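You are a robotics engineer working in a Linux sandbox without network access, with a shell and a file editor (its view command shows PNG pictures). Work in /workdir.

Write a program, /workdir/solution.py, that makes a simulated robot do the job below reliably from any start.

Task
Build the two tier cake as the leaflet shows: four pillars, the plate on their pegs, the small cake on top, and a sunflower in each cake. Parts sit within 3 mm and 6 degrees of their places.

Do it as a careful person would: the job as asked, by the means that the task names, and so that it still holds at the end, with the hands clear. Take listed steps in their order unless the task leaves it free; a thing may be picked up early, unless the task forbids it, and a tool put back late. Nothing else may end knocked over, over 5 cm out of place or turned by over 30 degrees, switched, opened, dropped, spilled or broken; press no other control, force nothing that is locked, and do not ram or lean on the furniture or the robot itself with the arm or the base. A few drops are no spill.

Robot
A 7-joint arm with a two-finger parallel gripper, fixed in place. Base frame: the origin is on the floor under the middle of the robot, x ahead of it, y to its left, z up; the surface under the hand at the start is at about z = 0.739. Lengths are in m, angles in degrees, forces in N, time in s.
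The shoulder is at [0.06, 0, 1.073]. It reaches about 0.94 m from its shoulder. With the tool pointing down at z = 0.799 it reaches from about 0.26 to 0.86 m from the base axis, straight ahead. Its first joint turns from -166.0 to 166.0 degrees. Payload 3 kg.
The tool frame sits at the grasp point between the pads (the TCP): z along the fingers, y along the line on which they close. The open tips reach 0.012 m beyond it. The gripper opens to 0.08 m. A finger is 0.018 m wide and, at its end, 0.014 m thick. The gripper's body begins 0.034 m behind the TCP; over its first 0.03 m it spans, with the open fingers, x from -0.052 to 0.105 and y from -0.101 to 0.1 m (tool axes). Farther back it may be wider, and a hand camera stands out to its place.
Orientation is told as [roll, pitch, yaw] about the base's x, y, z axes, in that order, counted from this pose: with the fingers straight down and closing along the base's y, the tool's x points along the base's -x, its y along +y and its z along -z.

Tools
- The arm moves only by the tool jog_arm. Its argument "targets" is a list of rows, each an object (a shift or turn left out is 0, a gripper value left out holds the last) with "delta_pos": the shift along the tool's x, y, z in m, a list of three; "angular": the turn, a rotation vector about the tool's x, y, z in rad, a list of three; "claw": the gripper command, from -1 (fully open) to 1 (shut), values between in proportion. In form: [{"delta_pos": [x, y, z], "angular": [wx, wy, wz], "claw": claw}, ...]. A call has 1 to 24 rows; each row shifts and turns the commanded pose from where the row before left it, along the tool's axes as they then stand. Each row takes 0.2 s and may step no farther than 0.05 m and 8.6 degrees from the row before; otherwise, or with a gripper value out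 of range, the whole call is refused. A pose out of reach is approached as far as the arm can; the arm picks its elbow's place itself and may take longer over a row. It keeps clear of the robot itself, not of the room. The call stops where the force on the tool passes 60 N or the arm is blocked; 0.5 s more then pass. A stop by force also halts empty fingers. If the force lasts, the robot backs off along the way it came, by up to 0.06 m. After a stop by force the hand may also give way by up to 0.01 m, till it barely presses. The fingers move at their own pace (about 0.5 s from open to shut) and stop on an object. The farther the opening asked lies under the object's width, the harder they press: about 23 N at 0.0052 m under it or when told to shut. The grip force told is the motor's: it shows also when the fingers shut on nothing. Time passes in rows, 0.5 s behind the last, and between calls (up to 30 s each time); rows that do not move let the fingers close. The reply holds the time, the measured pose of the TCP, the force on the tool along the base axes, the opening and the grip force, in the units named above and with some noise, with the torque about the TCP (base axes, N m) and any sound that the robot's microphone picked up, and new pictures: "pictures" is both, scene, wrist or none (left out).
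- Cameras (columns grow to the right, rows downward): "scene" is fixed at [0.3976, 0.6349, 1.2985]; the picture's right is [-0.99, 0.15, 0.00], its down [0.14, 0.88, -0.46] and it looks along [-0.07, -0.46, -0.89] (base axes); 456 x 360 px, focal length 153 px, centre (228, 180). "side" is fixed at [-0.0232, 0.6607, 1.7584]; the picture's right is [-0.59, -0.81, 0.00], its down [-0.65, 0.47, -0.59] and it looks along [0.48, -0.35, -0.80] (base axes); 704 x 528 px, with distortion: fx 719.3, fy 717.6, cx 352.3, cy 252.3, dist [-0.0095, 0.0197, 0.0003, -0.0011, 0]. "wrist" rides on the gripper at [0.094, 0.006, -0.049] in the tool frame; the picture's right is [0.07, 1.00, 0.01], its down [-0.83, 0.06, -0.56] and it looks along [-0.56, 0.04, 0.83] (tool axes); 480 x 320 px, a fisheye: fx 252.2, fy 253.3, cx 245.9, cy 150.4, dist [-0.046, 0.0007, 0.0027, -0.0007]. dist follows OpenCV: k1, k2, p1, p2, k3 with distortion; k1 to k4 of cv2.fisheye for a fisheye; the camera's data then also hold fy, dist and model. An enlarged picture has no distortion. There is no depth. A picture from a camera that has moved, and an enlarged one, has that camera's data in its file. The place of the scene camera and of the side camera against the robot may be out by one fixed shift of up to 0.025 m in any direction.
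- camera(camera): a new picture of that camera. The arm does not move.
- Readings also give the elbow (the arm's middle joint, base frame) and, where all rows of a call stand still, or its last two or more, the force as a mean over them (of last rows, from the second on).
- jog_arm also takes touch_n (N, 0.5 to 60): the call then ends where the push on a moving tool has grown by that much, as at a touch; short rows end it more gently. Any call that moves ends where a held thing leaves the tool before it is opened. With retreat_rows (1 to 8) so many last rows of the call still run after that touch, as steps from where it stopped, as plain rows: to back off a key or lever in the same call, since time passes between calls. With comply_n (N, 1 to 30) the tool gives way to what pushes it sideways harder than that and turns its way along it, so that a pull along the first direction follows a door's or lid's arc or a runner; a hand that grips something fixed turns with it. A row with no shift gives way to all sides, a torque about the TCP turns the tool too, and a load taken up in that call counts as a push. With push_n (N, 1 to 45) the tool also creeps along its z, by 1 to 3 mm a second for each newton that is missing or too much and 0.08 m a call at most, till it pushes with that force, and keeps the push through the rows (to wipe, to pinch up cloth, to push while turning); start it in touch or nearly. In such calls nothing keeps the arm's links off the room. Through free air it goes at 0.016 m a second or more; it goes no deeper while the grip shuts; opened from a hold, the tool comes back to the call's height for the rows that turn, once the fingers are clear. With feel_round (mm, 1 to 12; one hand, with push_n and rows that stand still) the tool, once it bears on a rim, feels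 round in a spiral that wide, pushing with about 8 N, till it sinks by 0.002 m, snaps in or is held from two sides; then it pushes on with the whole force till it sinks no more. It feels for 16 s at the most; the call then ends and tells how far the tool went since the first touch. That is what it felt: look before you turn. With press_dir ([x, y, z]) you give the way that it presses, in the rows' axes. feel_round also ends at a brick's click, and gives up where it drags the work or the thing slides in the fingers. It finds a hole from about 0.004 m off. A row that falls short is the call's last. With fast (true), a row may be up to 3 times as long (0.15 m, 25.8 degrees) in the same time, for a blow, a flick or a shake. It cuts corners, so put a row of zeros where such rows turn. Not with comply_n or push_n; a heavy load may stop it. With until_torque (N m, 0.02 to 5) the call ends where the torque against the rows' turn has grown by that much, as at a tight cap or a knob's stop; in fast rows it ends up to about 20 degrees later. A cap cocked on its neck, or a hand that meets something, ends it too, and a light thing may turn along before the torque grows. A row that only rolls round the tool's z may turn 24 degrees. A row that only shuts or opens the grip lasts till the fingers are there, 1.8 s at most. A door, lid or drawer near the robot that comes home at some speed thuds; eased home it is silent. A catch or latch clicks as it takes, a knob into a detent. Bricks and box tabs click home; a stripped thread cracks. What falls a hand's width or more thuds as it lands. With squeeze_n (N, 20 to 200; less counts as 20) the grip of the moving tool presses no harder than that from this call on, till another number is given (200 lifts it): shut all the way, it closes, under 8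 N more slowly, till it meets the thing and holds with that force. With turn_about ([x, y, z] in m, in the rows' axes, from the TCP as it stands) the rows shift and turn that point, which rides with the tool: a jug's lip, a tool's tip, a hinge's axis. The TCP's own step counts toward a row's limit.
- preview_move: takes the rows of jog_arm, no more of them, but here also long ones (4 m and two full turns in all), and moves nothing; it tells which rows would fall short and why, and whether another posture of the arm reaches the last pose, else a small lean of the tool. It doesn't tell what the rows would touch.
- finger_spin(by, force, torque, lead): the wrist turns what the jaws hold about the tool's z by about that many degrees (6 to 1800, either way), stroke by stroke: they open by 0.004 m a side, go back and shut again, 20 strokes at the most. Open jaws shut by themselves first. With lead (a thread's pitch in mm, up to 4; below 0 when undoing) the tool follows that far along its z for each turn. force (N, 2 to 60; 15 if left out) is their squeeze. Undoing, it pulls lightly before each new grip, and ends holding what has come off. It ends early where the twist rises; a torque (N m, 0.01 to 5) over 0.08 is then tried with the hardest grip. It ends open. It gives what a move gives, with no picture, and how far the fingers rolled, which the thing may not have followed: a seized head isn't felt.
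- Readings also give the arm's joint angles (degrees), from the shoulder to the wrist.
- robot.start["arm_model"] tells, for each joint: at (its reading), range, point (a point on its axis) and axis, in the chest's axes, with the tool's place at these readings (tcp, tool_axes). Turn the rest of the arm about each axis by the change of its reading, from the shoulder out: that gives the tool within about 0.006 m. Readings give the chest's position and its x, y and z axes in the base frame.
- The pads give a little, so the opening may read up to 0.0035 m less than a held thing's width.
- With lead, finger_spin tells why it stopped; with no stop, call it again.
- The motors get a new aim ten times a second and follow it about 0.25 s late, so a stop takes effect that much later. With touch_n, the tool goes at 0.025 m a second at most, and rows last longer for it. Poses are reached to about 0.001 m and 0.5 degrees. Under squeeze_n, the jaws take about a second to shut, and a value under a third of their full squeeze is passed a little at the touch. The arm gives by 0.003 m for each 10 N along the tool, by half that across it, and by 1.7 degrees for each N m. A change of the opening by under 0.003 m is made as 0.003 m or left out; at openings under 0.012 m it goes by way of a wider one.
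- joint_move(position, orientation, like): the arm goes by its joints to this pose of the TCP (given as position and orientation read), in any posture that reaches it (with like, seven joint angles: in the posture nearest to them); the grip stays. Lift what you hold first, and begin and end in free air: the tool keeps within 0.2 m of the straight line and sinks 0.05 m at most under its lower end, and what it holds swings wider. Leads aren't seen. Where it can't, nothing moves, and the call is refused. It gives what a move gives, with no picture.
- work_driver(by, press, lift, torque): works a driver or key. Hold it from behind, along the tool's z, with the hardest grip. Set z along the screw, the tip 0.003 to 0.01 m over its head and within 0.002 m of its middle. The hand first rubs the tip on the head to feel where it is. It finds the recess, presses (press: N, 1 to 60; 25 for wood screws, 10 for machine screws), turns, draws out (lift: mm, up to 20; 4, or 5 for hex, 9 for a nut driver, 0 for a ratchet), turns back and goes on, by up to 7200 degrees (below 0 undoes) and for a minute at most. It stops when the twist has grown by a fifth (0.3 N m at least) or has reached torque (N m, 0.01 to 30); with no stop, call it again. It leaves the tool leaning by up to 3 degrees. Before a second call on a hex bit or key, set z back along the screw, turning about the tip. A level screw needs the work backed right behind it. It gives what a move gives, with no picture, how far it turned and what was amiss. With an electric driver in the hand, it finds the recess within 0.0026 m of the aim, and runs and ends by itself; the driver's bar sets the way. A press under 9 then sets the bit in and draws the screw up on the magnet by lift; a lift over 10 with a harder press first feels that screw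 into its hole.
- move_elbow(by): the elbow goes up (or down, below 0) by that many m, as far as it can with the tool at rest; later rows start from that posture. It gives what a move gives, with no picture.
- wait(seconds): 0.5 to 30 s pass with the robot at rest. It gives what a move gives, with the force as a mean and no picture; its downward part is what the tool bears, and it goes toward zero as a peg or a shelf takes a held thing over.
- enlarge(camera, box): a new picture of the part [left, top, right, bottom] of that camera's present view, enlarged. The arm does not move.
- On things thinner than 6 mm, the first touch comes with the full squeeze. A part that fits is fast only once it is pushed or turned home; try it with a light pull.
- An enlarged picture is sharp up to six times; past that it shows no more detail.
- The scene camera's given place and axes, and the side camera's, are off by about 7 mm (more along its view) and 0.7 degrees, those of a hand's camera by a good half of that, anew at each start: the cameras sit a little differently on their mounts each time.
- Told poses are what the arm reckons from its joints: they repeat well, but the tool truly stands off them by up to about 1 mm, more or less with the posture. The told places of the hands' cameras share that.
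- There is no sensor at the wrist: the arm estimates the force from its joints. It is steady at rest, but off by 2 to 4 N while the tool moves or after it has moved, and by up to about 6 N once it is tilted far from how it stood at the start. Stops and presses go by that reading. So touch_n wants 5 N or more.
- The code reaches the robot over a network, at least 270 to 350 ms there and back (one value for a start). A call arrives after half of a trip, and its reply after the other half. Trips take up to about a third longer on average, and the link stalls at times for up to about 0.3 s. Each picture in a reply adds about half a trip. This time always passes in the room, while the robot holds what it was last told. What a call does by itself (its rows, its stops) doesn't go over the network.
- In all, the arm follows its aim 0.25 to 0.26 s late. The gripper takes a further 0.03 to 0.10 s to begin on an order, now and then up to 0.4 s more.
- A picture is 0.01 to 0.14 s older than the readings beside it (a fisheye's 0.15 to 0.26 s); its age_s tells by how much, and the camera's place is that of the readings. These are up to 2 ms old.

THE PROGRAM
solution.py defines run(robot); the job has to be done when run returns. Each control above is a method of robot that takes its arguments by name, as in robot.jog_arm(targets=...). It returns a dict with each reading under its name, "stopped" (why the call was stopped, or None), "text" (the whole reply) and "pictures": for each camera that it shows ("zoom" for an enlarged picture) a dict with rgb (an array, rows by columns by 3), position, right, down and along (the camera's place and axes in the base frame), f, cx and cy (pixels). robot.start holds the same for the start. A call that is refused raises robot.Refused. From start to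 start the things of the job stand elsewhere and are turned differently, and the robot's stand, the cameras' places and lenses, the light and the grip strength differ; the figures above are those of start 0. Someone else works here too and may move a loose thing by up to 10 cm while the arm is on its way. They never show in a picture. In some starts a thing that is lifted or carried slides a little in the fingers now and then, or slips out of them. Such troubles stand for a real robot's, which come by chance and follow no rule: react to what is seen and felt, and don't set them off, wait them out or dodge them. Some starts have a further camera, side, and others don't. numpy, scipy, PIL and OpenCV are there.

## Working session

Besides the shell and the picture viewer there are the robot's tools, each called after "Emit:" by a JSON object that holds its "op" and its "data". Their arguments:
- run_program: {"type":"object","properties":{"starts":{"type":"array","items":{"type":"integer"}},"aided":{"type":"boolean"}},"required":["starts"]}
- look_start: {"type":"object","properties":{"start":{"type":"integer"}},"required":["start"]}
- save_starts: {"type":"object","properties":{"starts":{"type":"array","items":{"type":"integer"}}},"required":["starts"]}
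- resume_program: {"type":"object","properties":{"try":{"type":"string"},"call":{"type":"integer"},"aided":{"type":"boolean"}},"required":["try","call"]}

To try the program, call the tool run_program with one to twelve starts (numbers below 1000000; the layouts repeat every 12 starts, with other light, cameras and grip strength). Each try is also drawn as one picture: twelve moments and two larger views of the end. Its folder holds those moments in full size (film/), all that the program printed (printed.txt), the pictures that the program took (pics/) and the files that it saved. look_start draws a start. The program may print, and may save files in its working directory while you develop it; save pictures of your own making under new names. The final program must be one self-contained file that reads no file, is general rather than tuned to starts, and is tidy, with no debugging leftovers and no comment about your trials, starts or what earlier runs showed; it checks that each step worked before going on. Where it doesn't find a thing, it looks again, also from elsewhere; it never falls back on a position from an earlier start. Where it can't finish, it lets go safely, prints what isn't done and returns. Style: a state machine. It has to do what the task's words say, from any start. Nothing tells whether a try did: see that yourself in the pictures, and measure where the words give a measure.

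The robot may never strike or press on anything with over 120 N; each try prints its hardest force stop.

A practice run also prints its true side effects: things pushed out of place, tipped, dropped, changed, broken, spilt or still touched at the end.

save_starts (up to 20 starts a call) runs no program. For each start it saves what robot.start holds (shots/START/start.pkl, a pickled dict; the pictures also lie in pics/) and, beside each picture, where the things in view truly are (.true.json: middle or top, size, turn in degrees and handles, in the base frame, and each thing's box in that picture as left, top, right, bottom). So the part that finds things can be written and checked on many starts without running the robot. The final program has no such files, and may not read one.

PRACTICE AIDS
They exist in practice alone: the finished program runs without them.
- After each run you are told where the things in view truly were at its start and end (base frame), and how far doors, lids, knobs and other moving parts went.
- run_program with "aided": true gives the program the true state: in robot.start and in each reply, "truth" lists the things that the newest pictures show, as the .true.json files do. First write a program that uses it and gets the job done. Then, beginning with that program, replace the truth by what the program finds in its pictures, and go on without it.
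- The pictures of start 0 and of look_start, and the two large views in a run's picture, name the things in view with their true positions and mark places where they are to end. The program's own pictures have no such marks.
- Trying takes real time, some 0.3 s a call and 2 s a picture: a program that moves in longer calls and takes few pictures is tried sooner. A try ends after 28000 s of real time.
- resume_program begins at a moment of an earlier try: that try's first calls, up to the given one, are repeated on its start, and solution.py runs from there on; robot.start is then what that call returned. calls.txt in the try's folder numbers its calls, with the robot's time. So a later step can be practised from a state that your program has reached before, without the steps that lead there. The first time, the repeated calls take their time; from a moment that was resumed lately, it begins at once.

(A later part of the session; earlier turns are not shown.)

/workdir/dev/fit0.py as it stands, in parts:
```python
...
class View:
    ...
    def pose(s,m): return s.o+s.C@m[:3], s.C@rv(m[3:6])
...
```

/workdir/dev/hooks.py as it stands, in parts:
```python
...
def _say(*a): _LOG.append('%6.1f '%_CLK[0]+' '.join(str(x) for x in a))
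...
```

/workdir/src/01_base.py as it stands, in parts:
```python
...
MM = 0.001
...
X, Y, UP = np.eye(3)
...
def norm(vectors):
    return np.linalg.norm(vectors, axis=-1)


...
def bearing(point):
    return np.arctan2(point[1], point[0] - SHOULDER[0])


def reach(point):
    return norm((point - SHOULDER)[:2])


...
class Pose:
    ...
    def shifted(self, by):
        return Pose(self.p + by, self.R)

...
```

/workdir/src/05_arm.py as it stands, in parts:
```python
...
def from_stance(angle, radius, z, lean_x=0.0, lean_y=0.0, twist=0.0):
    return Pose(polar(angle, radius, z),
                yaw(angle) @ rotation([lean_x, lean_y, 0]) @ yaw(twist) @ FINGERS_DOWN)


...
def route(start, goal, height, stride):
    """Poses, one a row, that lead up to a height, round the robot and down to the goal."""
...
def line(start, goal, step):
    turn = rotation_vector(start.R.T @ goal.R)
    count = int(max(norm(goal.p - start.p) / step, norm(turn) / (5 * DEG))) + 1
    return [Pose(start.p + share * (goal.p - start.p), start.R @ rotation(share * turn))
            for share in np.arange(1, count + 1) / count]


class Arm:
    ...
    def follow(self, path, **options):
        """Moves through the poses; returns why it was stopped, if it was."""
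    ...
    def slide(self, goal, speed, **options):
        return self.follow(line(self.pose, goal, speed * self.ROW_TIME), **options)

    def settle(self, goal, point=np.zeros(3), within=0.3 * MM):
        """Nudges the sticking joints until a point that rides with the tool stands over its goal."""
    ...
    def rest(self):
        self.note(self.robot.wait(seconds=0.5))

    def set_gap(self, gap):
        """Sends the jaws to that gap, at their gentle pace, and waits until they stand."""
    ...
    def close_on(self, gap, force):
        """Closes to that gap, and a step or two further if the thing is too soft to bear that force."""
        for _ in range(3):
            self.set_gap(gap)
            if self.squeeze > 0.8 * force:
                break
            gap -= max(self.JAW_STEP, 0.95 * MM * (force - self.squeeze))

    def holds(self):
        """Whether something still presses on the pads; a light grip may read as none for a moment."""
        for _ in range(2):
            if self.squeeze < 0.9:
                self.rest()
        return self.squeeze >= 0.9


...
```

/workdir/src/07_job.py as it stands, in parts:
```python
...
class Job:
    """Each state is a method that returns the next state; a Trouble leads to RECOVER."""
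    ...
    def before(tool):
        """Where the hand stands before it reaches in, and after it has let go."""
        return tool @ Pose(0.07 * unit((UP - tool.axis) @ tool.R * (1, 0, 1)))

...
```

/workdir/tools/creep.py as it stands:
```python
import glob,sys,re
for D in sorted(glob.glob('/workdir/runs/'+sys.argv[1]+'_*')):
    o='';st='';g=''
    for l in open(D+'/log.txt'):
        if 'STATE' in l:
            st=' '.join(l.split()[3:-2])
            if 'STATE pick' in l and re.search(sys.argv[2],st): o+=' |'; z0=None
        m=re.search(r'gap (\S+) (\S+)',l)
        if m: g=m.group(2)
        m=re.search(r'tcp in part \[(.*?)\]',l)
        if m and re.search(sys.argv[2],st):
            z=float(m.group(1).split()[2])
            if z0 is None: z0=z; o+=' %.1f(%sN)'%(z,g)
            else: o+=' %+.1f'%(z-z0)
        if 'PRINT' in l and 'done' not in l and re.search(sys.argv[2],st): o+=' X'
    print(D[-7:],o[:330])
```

```bash
cd /workdir && cat dev/d12.py && python tools/creep.py 037 'pillar$' | cut -c1-200 | sed -E 's/\([0-9.]+N\)//g'
```

```text
def _cake(rec):
    for e in rec.tape[::-1]:
        for t in e[2].get('truth') or []:
            if t['name'].startswith('red'): return t
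def _grip(t,roll=15,tips=18,off=0,aside=36.8):
    S=t['size'][0]/.1455; part=Pose((*t['centre'][:2],t['foot_top_z'][0]),yaw((t['yaw']+19+off)*DEG))
    K=replace(SMALL_CAKE,roll=roll*DEG,tips=tips*MM,aside=aside*MM)
    return min([g for g,_ in grips(K,part,S,0)][::2],key=strain),S
class _Exp:
    def __init__(s,rec): s.rec=rec; s.arm=Arm(rec)
    def claw(s,g,**k):
        return s.arm.note(s.rec.jog_arm(targets=[{"claw":float(1-g/.04)}]+[{"delta_pos":[0,0,0]}]*2,**k))
    def run(s):
        a=s.arm; g,S=_grip(_cake(s.rec)); w=51*MM*S
        a.set_gap(w+8.4*MM); a.follow(route(a.pose,Job.before(g),1.02,.045)); a.slide(g,.02,touch_n=9); s.rec.camera(camera='wrist')
        for rep in range(9):
            for name,k in (('sq20',dict(squeeze_n=20)),('free',dict(squeeze_n=200))):
                s.claw(w+8.4*MM,**k); a.rest(); a.rest(); s.claw(w-6*MM,**k); o=[]
                for i in range(8): o.append('%.1f/%.0f'%((a.gap-w)/MM+6,a.squeeze)); a.rest()
                _say('EXP',name,*o)
        a.set_gap(w+8.4*MM); a.slide(Job.before(g),.04); s.rec.camera(camera='wrist')
_START=_Exp
start61  | 89.4 -0.0 +0.0 -0.5 | 89.8 +0.0 +0.1 -0.4 | 88.8 +0.1 +0.1 -0.2 | 89.3 +0.0 +0.1 -0.1
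start69  | 88.6 +0.0 +0.1 -0.7 | 89.0 +0.1 +0.2 -0.3 | 89.7 +0.1 +0.2 -1.1 | 90.0 -0.8 -0.9 -1.5
start72  | 88.7 +1.4 +1.5 +0.3 | 88.2 +0.0 +0.0 -0.3 | 88.9 -0.1 -0.0 -0.5 | 89.2 +0.0 +0.0 -0.3
start73  | 88.8 -0.0 -0.0 -0.3 | 90.3 -0.0 +0.0 -0.2 | 89.5 -0.3 -0.0 -0.8 | 89.5 +0.0 +0.1 -0.9
start74  | 88.6 -0.1 -0.1 -0.8 | 88.0 -0.2 -0.0 -0.9 | 88.0 -0.2 -0.1 -1.0 | 88.3 -0.4 +0.1 -0.5
start75  | 88.9 +0.1 +0.1 -0.3 | 88.8 +0.0 +0.1 -0.3 | 88.6 +0.1 -0.0 -0.0 | 88.3 -0.1 -0.1 -0.7
start76  | 90.4 +1.3 +1.4 +1.1 | 90.7 +0.0 +0.1 -0.1 | 89.2 -0.1 -0.3 -0.5 | 90.2 +1.5 +1.5 +1.1
start77  | 89.5 -0.0 +0.0 -0.6 | 89.2 +0.0 +0.0 -1.2 | 88.7 -0.0 +0.0 -0.8 | 88.8 +1.4 -0.0 -0.3
start78  | 89.3 +0.2 +0.2 -0.0 | 89.9 +0.1 +0.1 +0.0 | 90.0 -0.3 +0.0 -0.1 | 89.5 +0.0 +0.1 -0.2
start79  | 88.1 -0.1 -0.1 -0.1 | 88.5 -0.1 +0.0 -0.3 | 89.2 -0.1 -0.1 -0.1 | 88.6 -0.0 -0.5 -0.7
start80  | 89.7 +0.0 +0.1 -1.0 | 89.1 +0.1 +0.2 -0.9 | 89.3 +0.1 +0.2 -0.6 | 89.2 -0.1 -0.1 -1.2
start82  | 89.0 -0.1 -0.1 -0.2 | 88.5 +0.0 +0.0 -0.3 | 88.3 +0.1 +0.1 -0.8 | 89.0 +0.1 +0.1 -0.7
```

```bash
cd /workdir && cat > dev/d13.py <<'E'

def _things(rec,name):
    out=[]
    for e in rec.tape[::-1]:
        for t in e[2].get('truth') or []:
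            if t['name'].startswith(name) and not any(norm(np.array(t['centre'])[:2]-u['centre'][:2])<.09 for u in out): out.append(t)
    return out
class _Exp:
    def __init__(s,rec): s.rec=rec; s.arm=Arm(rec)
    def near(s): 
        s.rec.camera(camera='wrist') if not any(t['name'].startswith('sunfl') for t in s.rec.tape[-1][2].get('truth') or []) else 0
        return min([t for t in s.rec.tape[-1][2]['truth'] if t['name'].startswith('sunfl')],key=lambda t:norm(s.arm.pose.p-t['centre']))
    def run(s):
        a=s.arm; F=sorted(_things(s.rec,'sunfl'),key=lambda t:reach(np.array(t['centre']))); n=int(abs(s.rec.start['position'][2])*1e4)
        for t in F:
            for rep in range(10):
                if _CLK[0]>420: break
                S=np.ptp(t['foot_top_z'])/.0525 if rep==0 else S
                foot=np.array([*t['centre'][:2],t['foot_top_z'][0]])
                g=from_stance(bearing(foot),reach(foot),foot[2]+42.5*MM*S+12*MM); w=34.2*MM*S
                if rep==0: a.set_gap(w+12*MM); a.follow(route(a.pose,Job.before(g),1.02,.045)); s.rec.camera(camera='wrist')
                a.slide(g,.02,touch_n=9); a.settle(g,within=.7*MM)
                n+=1; pinch=(5.3,7,9)[n%3]; a.set_gap(w-pinch*MM); g=a.pose; f0=a.squeeze; z0=a.pose.p[2]-s.near()['centre'][2]; o=[]
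                a.slide(g.shifted(.05*UP),.03)
                for k in range(3):
                    t=s.near(); o.append('%.0f/%.0f'%((a.pose.p[2]-t['centre'][2]-z0)/MM,a.squeeze))
                    if not a.holds() or k==2: break
                    a.follow(line(a.pose,g.shifted(.11*UP),.006)+line(g.shifted(.11*UP),g.shifted(.05*UP),.006))
                held=a.holds()
                if held: a.slide(g.shifted(.036*UP),.03); a.settle(g.shifted(.036*UP),within=.7*MM); a.slide(g.shifted(.004*UP),.02,touch_n=7)
                a.set_gap(w+12*MM); t=s.near()
                _say('EXP',pinch,'F%.1f'%f0,*o,'' if held else 'OUT','tilt',t['tilt'])
                if t['tilt']>6: break
            a.slide(a.pose.shifted(.07*UP),.04)
_START=_Exp
E
./mk dev/d13.py
```

```text
(no output)
```

Emit:
{"op": "run_program", "data": {"starts": [69,65,74,83,85,86,87,82], "aided": true}}

```text
start 69: the program ran to its end; ended at 294 s after 130 calls; force stops 0; side effects: tc flower0 is still touched; picture: runs/041_start69/film.png
truly, at the start (base frame, m): large lemon ring cake middle [0.595, 0.14, 0.784], turned -98.0 degrees; white cake pillar middle [0.393, 0.366, 0.79], turned -67.0 degrees; white cake pillar middle [0.443, 0.359, 0.79], turned -132.0 degrees; white cake pillar middle [0.494, 0.351, 0.79], turned 30.0 degrees; white cake pillar middle [0.544, 0.344, 0.79], turned -17.0 degrees; sunflower pick middle [0.376, 0.477, 0.762], turned -104.0 degrees; white separator plate middle [0.636, -0.138, 0.755], turned -81.0 degrees; red velvet top tier middle [0.446, -0.283, 0.794], turned -56.0 degrees; sunflower pick middle [0.695, 0.58, 0.762], turned -8.0 degrees; pillar block middle [0.468, 0.355, 0.756], turned -98.0 degrees
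truly, at the end (base frame, m): large lemon ring cake middle [0.595, 0.14, 0.784], turned -98.0 degrees; white cake pillar middle [0.393, 0.366, 0.79], turned -67.0 degrees; white cake pillar middle [0.443, 0.359, 0.79], turned -132.0 degrees; white cake pillar middle [0.494, 0.351, 0.79], turned 30.0 degrees; white cake pillar middle [0.544, 0.344, 0.79], turned -17.0 degrees; sunflower pick middle [0.625, 0.575, 0.932], turned -120.0 degrees; white separator plate middle [0.636, -0.138, 0.755], turned -81.0 degrees; red velvet top tier middle [0.446, -0.283, 0.794], turned -56.0 degrees; sunflower pick middle [0.695, 0.58, 0.762], turned -8.0 degrees; flower block middle [0.571, 0.465, 0.756], turned -80.0 degrees; pillar block middle [0.468, 0.355, 0.756], turned -98.0 degrees

start 65: the program ran to its end; ended at 452 s after 199 calls; force stops 0; side effects: none; picture: runs/041_start65/film.png
truly, at the start (base frame, m): large lemon ring cake middle [0.56, 0.161, 0.785], turned -82.0 degrees; white cake pillar middle [0.422, 0.411, 0.792], turned -175.0 degrees; white cake pillar middle [0.47, 0.39, 0.792], turned 141.0 degrees; white cake pillar middle [0.518, 0.369, 0.792], turned -17.0 degrees; white cake pillar middle [0.566, 0.348, 0.792], turned 94.0 degrees; sunflower pick middle [0.484, 0.63, 0.763], turned -163.0 degrees; white separator plate middle [0.608, -0.203, 0.756], turned 174.0 degrees; red velvet top tier middle [0.374, -0.219, 0.795], turned -65.0 degrees; sunflower pick middle [0.686, 0.495, 0.763], turned 14.0 degrees; pillar block middle [0.494, 0.38, 0.757], turned -114.0 degrees; flower block middle [0.524, 0.537, 0.757], turned -71.0 degrees
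truly, at the end (base frame, m): large lemon ring cake middle [0.56, 0.161, 0.785], turned -82.0 degrees; white cake pillar middle [0.422, 0.411, 0.792], turned -175.0 degrees; white cake pillar middle [0.47, 0.39, 0.792], turned 141.0 degrees; white cake pillar middle [0.518, 0.369, 0.792], turned -17.0 degrees; white cake pillar middle [0.566, 0.348, 0.792], turned 94.0 degrees; sunflower pick middle [0.495, 0.642, 0.763], turned -162.0 degrees; white separator plate middle [0.608, -0.203, 0.756], turned 174.0 degrees; red velvet top tier middle [0.374, -0.219, 0.795], turned -65.0 degrees; sunflower pick middle [0.68, 0.504, 0.763], turned 24.0 degrees; flower block middle [0.524, 0.537, 0.757], turned -71.0 degrees; pillar block middle [0.494, 0.38, 0.757], turned -114.0 degrees

start 74: the program ran to its end; ended at 166 s after 73 calls; force stops 0; side effects: none; picture: runs/041_start74/film.png
truly, at the start (base frame, m): large lemon ring cake middle [0.326, 0.396, 0.785], turned -67.0 degrees; white cake pillar middle [0.163, 0.547, 0.792], turned 34.0 degrees; white cake pillar middle [0.21, 0.573, 0.792], turned -147.0 degrees; white cake pillar middle [0.256, 0.6, 0.792], turned -168.0 degrees; white cake pillar middle [0.303, 0.626, 0.792], turned 162.0 degrees; sunflower pick middle [-0.034, 0.696, 0.762], turned 100.0 degrees; white separator plate middle [0.664, 0.132, 0.755], turned -113.0 degrees; red velvet top tier middle [0.47, 0.007, 0.793], turned -146.0 degrees; sunflower pick middle [0.07, 0.779, 0.762], turned 13.0 degrees; pillar block middle [0.233, 0.587, 0.755], turned -60.0 degrees; flower block middle [0.095, 0.652, 0.755], turned -52.0 degrees
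truly, at the end (base frame, m): large lemon ring cake middle [0.326, 0.396, 0.785], turned -67.0 degrees; white cake pillar middle [0.163, 0.547, 0.792], turned 34.0 degrees; white cake pillar middle [0.21, 0.573, 0.792], turned -147.0 degrees; white cake pillar middle [0.256, 0.6, 0.792], turned -168.0 degrees; white cake pillar middle [0.303, 0.626, 0.792], turned 162.0 degrees; sunflower pick middle [-0.029, 0.698, 0.756], turned 107.0 degrees; white separator plate middle [0.664, 0.132, 0.755], turned -113.0 degrees; red velvet top tier middle [0.47, 0.007, 0.793], turned -146.0 degrees; sunflower pick middle [0.066, 0.779, 0.756], turned 21.0 degrees; flower block middle [0.095, 0.652, 0.755], turned -52.0 degrees; pillar block middle [0.233, 0.587, 0.755], turned -60.0 degrees

start 83: the program ran to its end; ended at 339 s after 147 calls; force stops 0; side effects: none; picture: runs/041_start83/film.png
truly, at the start (base frame, m): large lemon ring cake middle [0.531, 0.241, 0.792], turned 50.0 degrees; white cake pillar middle [0.34, 0.397, 0.799], turned -14.0 degrees; white cake pillar middle [0.378, 0.436, 0.799], turned 149.0 degrees; white cake pillar middle [0.416, 0.475, 0.799], turned 171.0 degrees; white cake pillar middle [0.455, 0.514, 0.799], turned -81.0 degrees; sunflower pick middle [0.197, 0.454, 0.773], turned 93.0 degrees; white separator plate middle [0.815, 0.055, 0.761], turned -56.0 degrees; red velvet top tier middle [0.683, -0.07, 0.801], turned -55.0 degrees; sunflower pick middle [0.381, 0.625, 0.769], turned 163.0 degrees; pillar block middle [0.397, 0.455, 0.762], turned -44.0 degrees; flower block middle [0.233, 0.448, 0.762], turned -30.0 degrees
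truly, at the end (base frame, m): large lemon ring cake middle [0.531, 0.241, 0.792], turned 50.0 degrees; white cake pillar middle [0.34, 0.397, 0.799], turned -14.0 degrees; white cake pillar middle [0.378, 0.436, 0.799], turned 149.0 degrees; white cake pillar middle [0.416, 0.475, 0.799], turned 171.0 degrees; white cake pillar middle [0.455, 0.514, 0.799], turned -81.0 degrees; sunflower pick middle [0.201, 0.459, 0.773], turned 89.0 degrees; white separator plate middle [0.815, 0.055, 0.761], turned -56.0 degrees; red velvet top tier middle [0.683, -0.07, 0.801], turned -55.0 degrees; sunflower pick middle [0.394, 0.634, 0.762], turned 156.0 degrees; pillar block middle [0.397, 0.455, 0.762], turned -44.0 degrees; flower block middle [0.236, 0.449, 0.762], turned -30.0 degrees

start 85: the program ran to its end; ended at 252 s after 109 calls; force stops 0; side effects: none; picture: runs/041_start85/film.png
truly, at the start (base frame, m): large lemon ring cake middle [0.258, 0.486, 0.792], turned -120.0 degrees; white cake pillar middle [0.016, 0.559, 0.799], turned 161.0 degrees; white cake pillar middle [0.043, 0.603, 0.799], turned -120.0 degrees; white cake pillar middle [0.071, 0.647, 0.799], turned 130.0 degrees; white cake pillar middle [0.098, 0.691, 0.799], turned 61.0 degrees; sunflower pick middle [-0.081, 0.785, 0.771], turned 35.0 degrees; white separator plate middle [0.593, 0.377, 0.764], turned -36.0 degrees; red velvet top tier middle [0.416, 0.163, 0.801], turned 147.0 degrees; sunflower pick middle [0.218, 0.854, 0.771], turned 47.0 degrees; pillar block middle [0.057, 0.625, 0.764], turned -32.0 degrees; flower block middle [0.022, 0.752, 0.764], turned -30.0 degrees
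truly, at the end (base frame, m): large lemon ring cake middle [0.258, 0.486, 0.792], turned -120.0 degrees; white cake pillar middle [0.016, 0.559, 0.799], turned 161.0 degrees; white cake pillar middle [0.043, 0.603, 0.799], turned -120.0 degrees; white cake pillar middle [0.071, 0.647, 0.799], turned 130.0 degrees; white cake pillar middle [0.098, 0.691, 0.799], turned 61.0 degrees; sunflower pick middle [-0.037, 0.795, 0.765], turned 14.0 degrees; white separator plate middle [0.593, 0.377, 0.764], turned -36.0 degrees; red velvet top tier middle [0.416, 0.163, 0.801], turned 147.0 degrees; sunflower pick middle [0.218, 0.854, 0.771], turned 47.0 degrees; flower block middle [0.022, 0.752, 0.764], turned -30.0 degrees; pillar block middle [0.057, 0.625, 0.764], turned -32.0 degrees

start 86: the program ran to its end; ended at 102 s after 43 calls; force stops 0; side effects: none; picture: runs/041_start86/film.png
truly, at the start (base frame, m): large lemon ring cake middle [0.326, 0.396, 0.785], turned -67.0 degrees; white cake pillar middle [0.163, 0.547, 0.792], turned 34.0 degrees; white cake pillar middle [0.21, 0.573, 0.792], turned -147.0 degrees; white cake pillar middle [0.256, 0.6, 0.792], turned -168.0 degrees; white cake pillar middle [0.303, 0.626, 0.792], turned 162.0 degrees; sunflower pick middle [-0.034, 0.696, 0.762], turned 100.0 degrees; white separator plate middle [0.664, 0.132, 0.755], turned -113.0 degrees; red velvet top tier middle [0.47, 0.007, 0.793], turned -146.0 degrees; sunflower pick middle [0.07, 0.779, 0.762], turned 13.0 degrees; pillar block middle [0.233, 0.587, 0.755], turned -60.0 degrees; leaflet middle [0.716, 0.464, 0.867], turned -51.0 degrees
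truly, at the end (base frame, m): large lemon ring cake middle [0.326, 0.396, 0.785], turned -67.0 degrees; white cake pillar middle [0.163, 0.547, 0.792], turned 34.0 degrees; white cake pillar middle [0.21, 0.573, 0.792], turned -147.0 degrees; white cake pillar middle [0.256, 0.6, 0.792], turned -168.0 degrees; white cake pillar middle [0.303, 0.626, 0.792], turned 162.0 degrees; sunflower pick middle [-0.03, 0.692, 0.756], turned 108.0 degrees; white separator plate middle [0.664, 0.132, 0.755], turned -113.0 degrees; red velvet top tier middle [0.47, 0.007, 0.793], turned -146.0 degrees; sunflower pick middle [0.079, 0.788, 0.756], turned 9.0 degrees; flower block middle [0.095, 0.652, 0.755], turned -52.0 degrees; pillar block middle [0.233, 0.587, 0.755], turned -60.0 degrees

start 87: the program ran to its end; ended at 44 s after 23 calls; force stops 0; side effects: none; picture: runs/041_start87/film.png
truly, at the start (base frame, m): large lemon ring cake middle [0.509, 0.147, 0.794], turned -76.0 degrees; white cake pillar middle [0.459, 0.395, 0.801], turned 86.0 degrees; white cake pillar middle [0.512, 0.399, 0.801], turned 40.0 degrees; white cake pillar middle [0.564, 0.404, 0.801], turned -35.0 degrees; white cake pillar middle [0.617, 0.408, 0.801], turned -79.0 degrees; sunflower pick middle [0.422, 0.501, 0.772], turned 175.0 degrees; white separator plate middle [0.621, -0.211, 0.765], turned 88.0 degrees; red velvet top tier middle [0.422, -0.186, 0.804], turned 169.0 degrees; sunflower pick middle [0.691, 0.61, 0.772], turned -104.0 degrees
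truly, at the end (base frame, m): large lemon ring cake middle [0.509, 0.147, 0.794], turned -76.0 degrees; white cake pillar middle [0.459, 0.395, 0.801], turned 86.0 degrees; white cake pillar middle [0.512, 0.399, 0.801], turned 40.0 degrees; white cake pillar middle [0.564, 0.404, 0.801], turned -35.0 degrees; white cake pillar middle [0.617, 0.408, 0.801], turned -79.0 degrees; sunflower pick middle [0.405, 0.45, 0.766], turned -173.0 degrees; white separator plate middle [0.621, -0.211, 0.765], turned 88.0 degrees; red velvet top tier middle [0.422, -0.186, 0.804], turned 169.0 degrees; sunflower pick middle [0.691, 0.61, 0.772], turned -104.0 degrees; flower block middle [0.553, 0.534, 0.765], turned -93.0 degrees; pillar block middle [0.538, 0.401, 0.765], turned -85.0 degrees

start 82: the program ran to its end; ended at 136 s after 60 calls; force stops 0; side effects: none; picture: runs/041_start82/film.png
truly, at the start (base frame, m): large lemon ring cake middle [0.577, 0.217, 0.786], turned -110.0 degrees; white cake pillar middle [0.467, 0.437, 0.793], turned 42.0 degrees; white cake pillar middle [0.52, 0.439, 0.793], turned 103.0 degrees; white cake pillar middle [0.573, 0.441, 0.793], turned 85.0 degrees; white cake pillar middle [0.627, 0.443, 0.793], turned -151.0 degrees; sunflower pick middle [0.481, 0.674, 0.764], turned 177.0 degrees; white separator plate middle [0.608, -0.085, 0.757], turned 100.0 degrees; red velvet top tier middle [0.42, -0.134, 0.794], turned 103.0 degrees; sunflower pick middle [0.692, 0.633, 0.764], turned 162.0 degrees; flower block middle [0.519, 0.571, 0.757], turned -59.0 degrees; pillar block middle [0.547, 0.44, 0.757], turned -88.0 degrees
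truly, at the end (base frame, m): large lemon ring cake middle [0.577, 0.217, 0.786], turned -110.0 degrees; white cake pillar middle [0.467, 0.437, 0.793], turned 42.0 degrees; white cake pillar middle [0.52, 0.439, 0.793], turned 103.0 degrees; white cake pillar middle [0.573, 0.441, 0.793], turned 85.0 degrees; white cake pillar middle [0.627, 0.443, 0.793], turned -151.0 degrees; sunflower pick middle [0.496, 0.644, 0.758], turned -155.0 degrees; white separator plate middle [0.608, -0.085, 0.757], turned 100.0 degrees; red velvet top tier middle [0.42, -0.134, 0.794], turned 103.0 degrees; sunflower pick middle [0.692, 0.633, 0.764], turned 162.0 degrees; flower block middle [0.519, 0.571, 0.757], turned -59.0 degrees; pillar block middle [0.547, 0.44, 0.757], turned -88.0 degrees
```

```bash
cd /workdir && for d in runs/041_*; do echo $d $(grep -h "EXP\|CRASH" -A0 $d/log.txt | sed -E 's/^ *[0-9.]+ EXP//; s/ +tilt [01]$//' | tr '\n' '|'); done
```

```text
runs/041_start65 5.3 F7.6 -1/8 -1/8 -1/8 tilt 5|--| 7 F16.9 -0/17 1/12 2/12 tilt 3|--| 9 F12.4 -0/12 -0/12 -1/12 tilt 4|--| 5.3 F11.5 -0/12 -0/11 -0/11 tilt 3|--| 7 F12.3 0/12 -0/12 -0/11 tilt 5|--| 9 F18.5 -0/17 -0/17 -0/18 tilt 3|--| 5.3 F5.7 0/6 -0/6 -0/6 tilt 4|--| 7 F13.8 -1/14 -0/14 -0/13 tilt 3|--| 9 F10.0 -1/10 -1/10 0/15|--| 5.3 F4.3 0/5 -0/5 -0/5|--| 7 F11.4 -0/10 -1/9 -0/10|--| 9 F14.7 -1/15 -1/15 -1/15 tilt 3|--| 5.3 F7.1 -0/7 -1/7 -0/7 tilt 5|--| 7 F14.9 0/14 -1/14 1/12 tilt 4|--| 9 F14.3 -1/13 -1/13 2/13|
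runs/041_start69 9 F13.0 0/13 -0/13 -0/13|--| 5.3 F3.1 -0/4 -0/3 0/3|--| 7 F6.0 0/6 -0/6 -0/6 tilt 2|--| 9 F15.3 -1/16 -0/15 -0/16|--| 5.3 F5.9 -0/6 -0/6 0/6 tilt 6|--| 7 F19.3 4/12 4/6 4/6 tilt 6|--| 9 F20.5 -0/20 -1/21 -1/21 tilt 6|--| 5.3 F21.0 -0/21 0/21 0/20 tilt 6|--| 7 F21.6 -1/21 0/22 -0/21 tilt 5|--| 9 F21.6 0/21 -0/21 0/21 tilt 6|--| 293.4 CRASH Traceback (most recent call last):|
runs/041_start74 9 F9.5 0/10 -0/9 0/9 tilt 3|--| 5.3 F3.4 0/3 0/5 0/5|--| 7 F7.5 -0/6 -0/6 -0/6 tilt 4|--| 9 F14.4 1/13 1/15 1/14 tilt 47|--| 5.3 F4.1 -0/4 -0/4 0/4 tilt 7|
runs/041_start82 7 F6.4 -0/7 -1/7 -0/6|--| 9 F9.2 0/9 1/10 -0/9|--| 5.3 F6.5 -0/5 -0/4 -0/4|--| 7 F9.1 -0/8 -0/8 -0/8 tilt 9|--| 135.2 CRASH Traceback (most recent call last):|
runs/041_start83 7 F3.3 -0/4 1/4 1/4|--| 9 F6.4 -1/7 -0/7 -1/7 tilt 2|--| 5.3 F2.3 1/2 1/2 0/2 tilt 3|--| 7 F3.8 -0/3 -1/3 0/2 tilt 2|--| 9 F5.5 -0/6 -0/5 0/6 tilt 4|--| 5.3 F5.6 0/3 -0/3 0/2|--| 7 F3.4 -0/3 -0/4 0/4 tilt 4|--| 9 F7.1 0/6 0/6 0/6|--| 5.3 F2.1 1/2 1/2 1/2 tilt 2|--| 7 F3.1 1/3 1/3 1/4 tilt 3|--| 9 F8.3 0/9 0/9 0/9|--| 5.3 F4.6 0/5 1/5 0/5 tilt 12|
runs/041_start85 5.3 F6.9 1/7 -0/7 0/7|--| 7 F11.8 -0/11 0/12 0/11|--| 9 F14.1 0/15 4/16 4/16|--| 5.3 F7.3 -0/7 1/7 0/7|--| 7 F11.4 0/10 -0/9 0/10|--| 9 F16.2 -0/16 -0/17 -0/17 tilt 6|--| 5.3 F10.5 0/11 -0/11 1/11 tilt 3|--| 7 F8.0 0/9 -0/8 -0/8 tilt 10|--| 251.5 CRASH Traceback (most recent call last):|
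runs/041_start86 9 F12.8 -0/13 0/12 0/13|--| 5.3 F7.3 -1/7 0/7 -0/6 tilt 7|--| 7 F6.0 -1/6 -0/6 -0/6 tilt 7|
runs/041_start87 5.3 F0.1 50/0 OUT tilt 47|--| 43.5 CRASH Traceback (most recent call last):|
```

```bash
cd /workdir && cat > dev/d14.py <<'E'

def _things(rec,name):
    out=[]
    for e in rec.tape[::-1]:
        for t in e[2].get('truth') or []:
            if t['name'].startswith(name) and not any(norm(np.array(t['centre'])[:2]-u['centre'][:2])<.09 for u in out): out.append(t)
    return out
class _Exp:
    def __init__(s,rec): s.rec=rec; s.arm=Arm(rec)
    def near(s): 
        return min([t for t in s.rec.tape[-1][2]['truth'] if t['name'].startswith('sunfl')] or [dict(centre=[0,0,0],tilt=-1)],key=lambda t:norm(s.arm.pose.p-t['centre']))
    def run(s):
        a=s.arm; F=sorted(_things(s.rec,'sunfl'),key=lambda t:reach(np.array(t['centre'])))
        t=F[0]; S=np.ptp(t['foot_top_z'])/.0525; w=34.2*MM*S
        def grip(t):
            foot=np.array([*t['centre'][:2],t['foot_top_z'][0]]); return from_stance(bearing(foot),reach(foot),foot[2]+42.5*MM*S+12*MM)
        a.set_gap(w+12*MM)
        for rep in range(2):
            a.follow(route(a.pose,Job.before(grip(t)),(1.0,0)[rep],.045)); s.rec.camera(camera='wrist'); t=s.near()
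        g=grip(t); a.slide(g,.02,touch_n=9); a.settle(g,within=.7*MM)
        a.close_on(w-5.3*MM,3.1); g=a.pose; z0=a.pose.p[2]-s.near()['centre'][2]; o=['F%.1f'%a.squeeze]
        a.slide(g.shifted(.05*UP),.03); A=a.pose; B=from_stance(bearing(g.p)-.6,.55,.97,twist=.3)
        for k in range(21):
            a.rest(); t=s.near(); o.append('%.0f/%.0f'%((a.pose.p[2]-t['centre'][2]-z0)/MM+.01,a.squeeze))
            if not a.holds() or k==20: break
            a.follow(route(a.pose,(B,A)[k%2],.97,.022))
        _say('EXP',*o,'tilt',t['tilt'])
_START=_Exp
E
./mk dev/d14.py
```

```text
(no output)
```

Emit:
{"op": "run_program", "data": {"starts": [69,65,74,85,86,82,60,73], "aided": true}}

```text
start 69: the program ran to its end; ended at 64 s after 31 calls; force stops 0; side effects: none; picture: runs/042_start69/film.png
truly, at the start (base frame, m): large lemon ring cake middle [0.595, 0.14, 0.784], turned -98.0 degrees; white cake pillar middle [0.393, 0.366, 0.79], turned -67.0 degrees; white cake pillar middle [0.443, 0.359, 0.79], turned -132.0 degrees; white cake pillar middle [0.494, 0.351, 0.79], turned 30.0 degrees; white cake pillar middle [0.544, 0.344, 0.79], turned -17.0 degrees; sunflower pick middle [0.376, 0.477, 0.762], turned -104.0 degrees; white separator plate middle [0.636, -0.138, 0.755], turned -81.0 degrees; red velvet top tier middle [0.446, -0.283, 0.794], turned -56.0 degrees; sunflower pick middle [0.695, 0.58, 0.762], turned -8.0 degrees; pillar block middle [0.468, 0.355, 0.756], turned -98.0 degrees
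truly, at the end (base frame, m): large lemon ring cake middle [0.595, 0.14, 0.784], turned -98.0 degrees; white cake pillar middle [0.393, 0.366, 0.79], turned -67.0 degrees; white cake pillar middle [0.443, 0.359, 0.79], turned -132.0 degrees; white cake pillar middle [0.493, 0.352, 0.79], turned 38.0 degrees; white cake pillar middle [0.544, 0.344, 0.79], turned -17.0 degrees; sunflower pick middle [0.468, 0.285, 0.772], turned -163.0 degrees; white separator plate middle [0.636, -0.138, 0.755], turned -81.0 degrees; red velvet top tier middle [0.446, -0.283, 0.794], turned -56.0 degrees; sunflower pick middle [0.695, 0.58, 0.762], turned -8.0 degrees; pillar block middle [0.468, 0.355, 0.756], turned -98.0 degrees; flower block middle [0.571, 0.465, 0.756], turned -80.0 degrees

start 65: the program ran to its end; ended at 138 s after 51 calls; force stops 0; side effects: none; picture: runs/042_start65/film.png
truly, at the start (base frame, m): large lemon ring cake middle [0.56, 0.161, 0.785], turned -82.0 degrees; white cake pillar middle [0.422, 0.411, 0.792], turned -175.0 degrees; white cake pillar middle [0.47, 0.39, 0.792], turned 141.0 degrees; white cake pillar middle [0.518, 0.369, 0.792], turned -17.0 degrees; white cake pillar middle [0.566, 0.348, 0.792], turned 94.0 degrees; sunflower pick middle [0.484, 0.63, 0.763], turned -163.0 degrees; white separator plate middle [0.608, -0.203, 0.756], turned 174.0 degrees; red velvet top tier middle [0.374, -0.219, 0.795], turned -65.0 degrees; sunflower pick middle [0.686, 0.495, 0.763], turned 14.0 degrees; pillar block middle [0.494, 0.38, 0.757], turned -114.0 degrees; flower block middle [0.524, 0.537, 0.757], turned -71.0 degrees
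truly, at the end (base frame, m): large lemon ring cake middle [0.56, 0.161, 0.785], turned -82.0 degrees; white cake pillar middle [0.422, 0.411, 0.792], turned -175.0 degrees; white cake pillar middle [0.47, 0.39, 0.792], turned 141.0 degrees; white cake pillar middle [0.518, 0.369, 0.792], turned -17.0 degrees; white cake pillar middle [0.566, 0.348, 0.792], turned 94.0 degrees; sunflower pick middle [0.604, 0.449, 0.757], turned -160.0 degrees; white separator plate middle [0.608, -0.203, 0.756], turned 174.0 degrees; red velvet top tier middle [0.374, -0.219, 0.795], turned -65.0 degrees; sunflower pick middle [0.686, 0.495, 0.763], turned 14.0 degrees; pillar block middle [0.494, 0.38, 0.757], turned -114.0 degrees; flower block middle [0.524, 0.537, 0.757], turned -71.0 degrees

start 74: the program ran to its end; ended at 107 s after 43 calls; force stops 0; side effects: none; picture: runs/042_start74/film.png
truly, at the start (base frame, m): large lemon ring cake middle [0.326, 0.396, 0.785], turned -67.0 degrees; white cake pillar middle [0.163, 0.547, 0.792], turned 34.0 degrees; white cake pillar middle [0.21, 0.573, 0.792], turned -147.0 degrees; white cake pillar middle [0.256, 0.6, 0.792], turned -168.0 degrees; white cake pillar middle [0.303, 0.626, 0.792], turned 162.0 degrees; sunflower pick middle [-0.034, 0.696, 0.762], turned 100.0 degrees; white separator plate middle [0.664, 0.132, 0.755], turned -113.0 degrees; red velvet top tier middle [0.47, 0.007, 0.793], turned -146.0 degrees; sunflower pick middle [0.07, 0.779, 0.762], turned 13.0 degrees; pillar block middle [0.233, 0.587, 0.755], turned -60.0 degrees; flower block middle [0.095, 0.652, 0.755], turned -52.0 degrees
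truly, at the end (base frame, m): large lemon ring cake middle [0.326, 0.396, 0.785], turned -67.0 degrees; white cake pillar middle [0.163, 0.547, 0.792], turned 34.0 degrees; white cake pillar middle [0.21, 0.573, 0.792], turned -147.0 degrees; white cake pillar middle [0.256, 0.6, 0.792], turned -168.0 degrees; white cake pillar middle [0.303, 0.626, 0.792], turned 162.0 degrees; sunflower pick middle [-0.033, 0.696, 0.762], turned 119.0 degrees; white separator plate middle [0.664, 0.132, 0.755], turned -113.0 degrees; red velvet top tier middle [0.47, 0.007, 0.793], turned -146.0 degrees; sunflower pick middle [0.07, 0.779, 0.762], turned 13.0 degrees; flower block middle [0.095, 0.652, 0.755], turned -52.0 degrees; pillar block middle [0.233, 0.587, 0.755], turned -60.0 degrees

start 85: the program ran to its end; ended at 158 s after 57 calls; force stops 0; side effects: tc flower0 was dropped, not set down; picture: runs/042_start85/film.png
truly, at the start (base frame, m): large lemon ring cake middle [0.258, 0.486, 0.792], turned -120.0 degrees; white cake pillar middle [0.016, 0.559, 0.799], turned 161.0 degrees; white cake pillar middle [0.043, 0.603, 0.799], turned -120.0 degrees; white cake pillar middle [0.071, 0.647, 0.799], turned 130.0 degrees; white cake pillar middle [0.098, 0.691, 0.799], turned 61.0 degrees; sunflower pick middle [-0.081, 0.785, 0.771], turned 35.0 degrees; white separator plate middle [0.593, 0.377, 0.764], turned -36.0 degrees; red velvet top tier middle [0.416, 0.163, 0.801], turned 147.0 degrees; sunflower pick middle [0.218, 0.854, 0.771], turned 47.0 degrees; pillar block middle [0.057, 0.625, 0.764], turned -32.0 degrees; flower block middle [0.022, 0.752, 0.764], turned -30.0 degrees
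truly, at the end (base frame, m): large lemon ring cake middle [0.258, 0.486, 0.792], turned -120.0 degrees; white cake pillar middle [0.016, 0.559, 0.799], turned 161.0 degrees; white cake pillar middle [0.043, 0.603, 0.799], turned -120.0 degrees; white cake pillar middle [0.071, 0.647, 0.799], turned 130.0 degrees; white cake pillar middle [0.098, 0.691, 0.799], turned 61.0 degrees; sunflower pick middle [0.055, 0.72, 0.776], turned 21.0 degrees; white separator plate middle [0.593, 0.377, 0.764], turned -36.0 degrees; red velvet top tier middle [0.416, 0.163, 0.801], turned 147.0 degrees; sunflower pick middle [0.218, 0.854, 0.771], turned 47.0 degrees; flower block middle [0.022, 0.752, 0.764], turned -30.0 degrees; pillar block middle [0.057, 0.625, 0.764], turned -32.0 degrees

start 86: the program ran to its end; ended at 46 s after 21 calls; force stops 0; side effects: none; picture: runs/042_start86/film.png
truly, at the start (base frame, m): large lemon ring cake middle [0.326, 0.396, 0.785], turned -67.0 degrees; white cake pillar middle [0.163, 0.547, 0.792], turned 34.0 degrees; white cake pillar middle [0.21, 0.573, 0.792], turned -147.0 degrees; white cake pillar middle [0.256, 0.6, 0.792], turned -168.0 degrees; white cake pillar middle [0.303, 0.626, 0.792], turned 162.0 degrees; sunflower pick middle [-0.034, 0.696, 0.762], turned 100.0 degrees; white separator plate middle [0.664, 0.132, 0.755], turned -113.0 degrees; red velvet top tier middle [0.47, 0.007, 0.793], turned -146.0 degrees; sunflower pick middle [0.07, 0.779, 0.762], turned 13.0 degrees; pillar block middle [0.233, 0.587, 0.755], turned -60.0 degrees; leaflet middle [0.716, 0.464, 0.867], turned -51.0 degrees
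truly, at the end (base frame, m): large lemon ring cake middle [0.326, 0.396, 0.785], turned -67.0 degrees; white cake pillar middle [0.163, 0.547, 0.792], turned 34.0 degrees; white cake pillar middle [0.21, 0.573, 0.792], turned -147.0 degrees; white cake pillar middle [0.256, 0.6, 0.792], turned -168.0 degrees; white cake pillar middle [0.303, 0.626, 0.792], turned 162.0 degrees; sunflower pick middle [-0.024, 0.688, 0.756], turned 100.0 degrees; white separator plate middle [0.664, 0.132, 0.755], turned -113.0 degrees; red velvet top tier middle [0.47, 0.007, 0.793], turned -146.0 degrees; sunflower pick middle [0.07, 0.779, 0.762], turned 13.0 degrees; flower block middle [0.095, 0.652, 0.755], turned -52.0 degrees; pillar block middle [0.233, 0.587, 0.755], turned -60.0 degrees

start 82: the program ran to its end; ended at 95 s after 35 calls; force stops 0; side effects: tc flower0 was dropped, not set down; picture: runs/042_start82/film.png
truly, at the start (base frame, m): large lemon ring cake middle [0.577, 0.217, 0.786], turned -110.0 degrees; white cake pillar middle [0.467, 0.437, 0.793], turned 42.0 degrees; white cake pillar middle [0.52, 0.439, 0.793], turned 103.0 degrees; white cake pillar middle [0.573, 0.441, 0.793], turned 85.0 degrees; white cake pillar middle [0.627, 0.443, 0.793], turned -151.0 degrees; sunflower pick middle [0.481, 0.674, 0.764], turned 177.0 degrees; white separator plate middle [0.608, -0.085, 0.757], turned 100.0 degrees; red velvet top tier middle [0.42, -0.134, 0.794], turned 103.0 degrees; sunflower pick middle [0.692, 0.633, 0.764], turned 162.0 degrees; flower block middle [0.519, 0.571, 0.757], turned -59.0 degrees; pillar block middle [0.547, 0.44, 0.757], turned -88.0 degrees
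truly, at the end (base frame, m): large lemon ring cake middle [0.577, 0.217, 0.786], turned -110.0 degrees; white cake pillar middle [0.467, 0.437, 0.793], turned 42.0 degrees; white cake pillar middle [0.52, 0.439, 0.793], turned 103.0 degrees; white cake pillar middle [0.573, 0.441, 0.793], turned 78.0 degrees; white cake pillar middle [0.627, 0.443, 0.793], turned -151.0 degrees; sunflower pick middle [0.534, 0.512, 0.777], turned -156.0 degrees; white separator plate middle [0.608, -0.085, 0.757], turned 100.0 degrees; red velvet top tier middle [0.42, -0.134, 0.794], turned 103.0 degrees; sunflower pick middle [0.692, 0.633, 0.764], turned 162.0 degrees; pillar block middle [0.547, 0.44, 0.757], turned -88.0 degrees; flower block middle [0.519, 0.571, 0.757], turned -59.0 degrees

start 60: the program ran to its end; ended at 95 s after 38 calls; force stops 0; side effects: tc flower0 was dropped, not set down; picture: runs/042_start60/film.png
truly, at the start (base frame, m): large lemon ring cake middle [0.454, 0.202, 0.789], turned -96.0 degrees; white cake pillar middle [0.306, 0.417, 0.796], turned 109.0 degrees; white cake pillar middle [0.358, 0.433, 0.796], turned -37.0 degrees; white cake pillar middle [0.41, 0.448, 0.796], turned -4.0 degrees; white cake pillar middle [0.462, 0.464, 0.796], turned 155.0 degrees; sunflower pick middle [0.585, 0.542, 0.766], turned 171.0 degrees; white separator plate middle [0.575, -0.087, 0.759], turned -82.0 degrees; red velvet top tier middle [0.386, -0.138, 0.797], turned 104.0 degrees; sunflower pick middle [0.571, 0.72, 0.766], turned -130.0 degrees; pillar block middle [0.384, 0.441, 0.759], turned -73.0 degrees; flower block middle [0.447, 0.612, 0.759], turned -89.0 degrees
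truly, at the end (base frame, m): large lemon ring cake middle [0.454, 0.202, 0.789], turned -96.0 degrees; white cake pillar middle [0.306, 0.417, 0.796], turned 109.0 degrees; white cake pillar middle [0.358, 0.433, 0.796], turned -37.0 degrees; white cake pillar middle [0.41, 0.448, 0.796], turned -4.0 degrees; white cake pillar middle [0.462, 0.464, 0.796], turned 155.0 degrees; sunflower pick middle [0.586, 0.521, 0.759], turned -165.0 degrees; white separator plate middle [0.575, -0.087, 0.759], turned -82.0 degrees; red velvet top tier middle [0.386, -0.138, 0.797], turned 104.0 degrees; sunflower pick middle [0.571, 0.72, 0.766], turned -130.0 degrees; flower block middle [0.447, 0.612, 0.759], turned -89.0 degrees; pillar block middle [0.384, 0.441, 0.759], turned -73.0 degrees

start 73: the program ran to its end; ended at 139 s after 47 calls; force stops 0; side effects: tc flower0 was dropped, not set down; picture: runs/042_start73/film.png
truly, at the start (base frame, m): large lemon ring cake middle [0.258, 0.486, 0.792], turned -120.0 degrees; white cake pillar middle [0.016, 0.559, 0.799], turned 161.0 degrees; white cake pillar middle [0.043, 0.603, 0.799], turned -120.0 degrees; white cake pillar middle [0.071, 0.647, 0.799], turned 130.0 degrees; white cake pillar middle [0.098, 0.691, 0.799], turned 61.0 degrees; sunflower pick middle [-0.081, 0.785, 0.771], turned 35.0 degrees; white separator plate middle [0.593, 0.377, 0.764], turned -36.0 degrees; red velvet top tier middle [0.416, 0.163, 0.801], turned 147.0 degrees; sunflower pick middle [0.218, 0.854, 0.771], turned 47.0 degrees; pillar block middle [0.057, 0.625, 0.764], turned -32.0 degrees; flower block middle [0.022, 0.752, 0.764], turned -30.0 degrees
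truly, at the end (base frame, m): large lemon ring cake middle [0.258, 0.486, 0.792], turned -120.0 degrees; white cake pillar middle [0.016, 0.559, 0.799], turned 161.0 degrees; white cake pillar middle [0.043, 0.603, 0.799], turned -120.0 degrees; white cake pillar middle [0.071, 0.647, 0.799], turned 130.0 degrees; white cake pillar middle [0.098, 0.691, 0.799], turned 61.0 degrees; sunflower pick middle [0.155, 0.64, 0.765], turned 28.0 degrees; white separator plate middle [0.593, 0.377, 0.764], turned -36.0 degrees; red velvet top tier middle [0.416, 0.163, 0.801], turned 147.0 degrees; sunflower pick middle [0.218, 0.854, 0.771], turned 47.0 degrees; pillar block middle [0.057, 0.625, 0.764], turned -32.0 degrees; flower block middle [0.022, 0.752, 0.764], turned -30.0 degrees
```

```bash
cd /workdir && for d in runs/042_*; do echo $d $(grep -h "EXP\|CRASH" $d/log.txt | sed -E 's/^ *[0-9.]+ EXP//; s/-0\//0\//g' | tr '\n' '|'); done
```

```text
runs/042_start60 F3.3 0/3 0/4 0/3 1/3 0/4 0/4 0/4 183/0 tilt 47|
runs/042_start65 F5.2 -1/6 0/5 0/6 0/6 0/6 0/6 0/6 0/6 -1/6 0/6 0/6 0/5 187/0 tilt 47|
runs/042_start69 F4.8 -1/5 -1/5 2/5 2/6 170/0 tilt 152|
runs/042_start73 F6.0 0/6 0/6 0/6 1/6 0/6 0/6 1/5 0/6 0/5 4/6 5/5 177/0 tilt 47|
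runs/042_start74 F4.9 0/5 -1/5 0/5 1/5 1/5 1/5 2/5 2/5 1/6 170/0 tilt 0|
runs/042_start82 F5.7 0/5 1/4 0/5 0/5 1/5 1/5 1/5 165/0 tilt 144|
runs/042_start85 F7.0 0/7 0/7 0/7 0/7 0/7 1/7 1/7 4/7 4/6 4/7 3/7 4/7 3/7 168/0 tilt 0|
runs/042_start86 F5.2 0/5 0/5 143/0 tilt 47|
```

```bash
cd /workdir && sed -i 's/a.close_on(w-5.3\*MM,3.1)/a.close_on(w-9*MM,14)/' dev/d14.py && ./mk dev/d14.py
```

```text
(no output)
```

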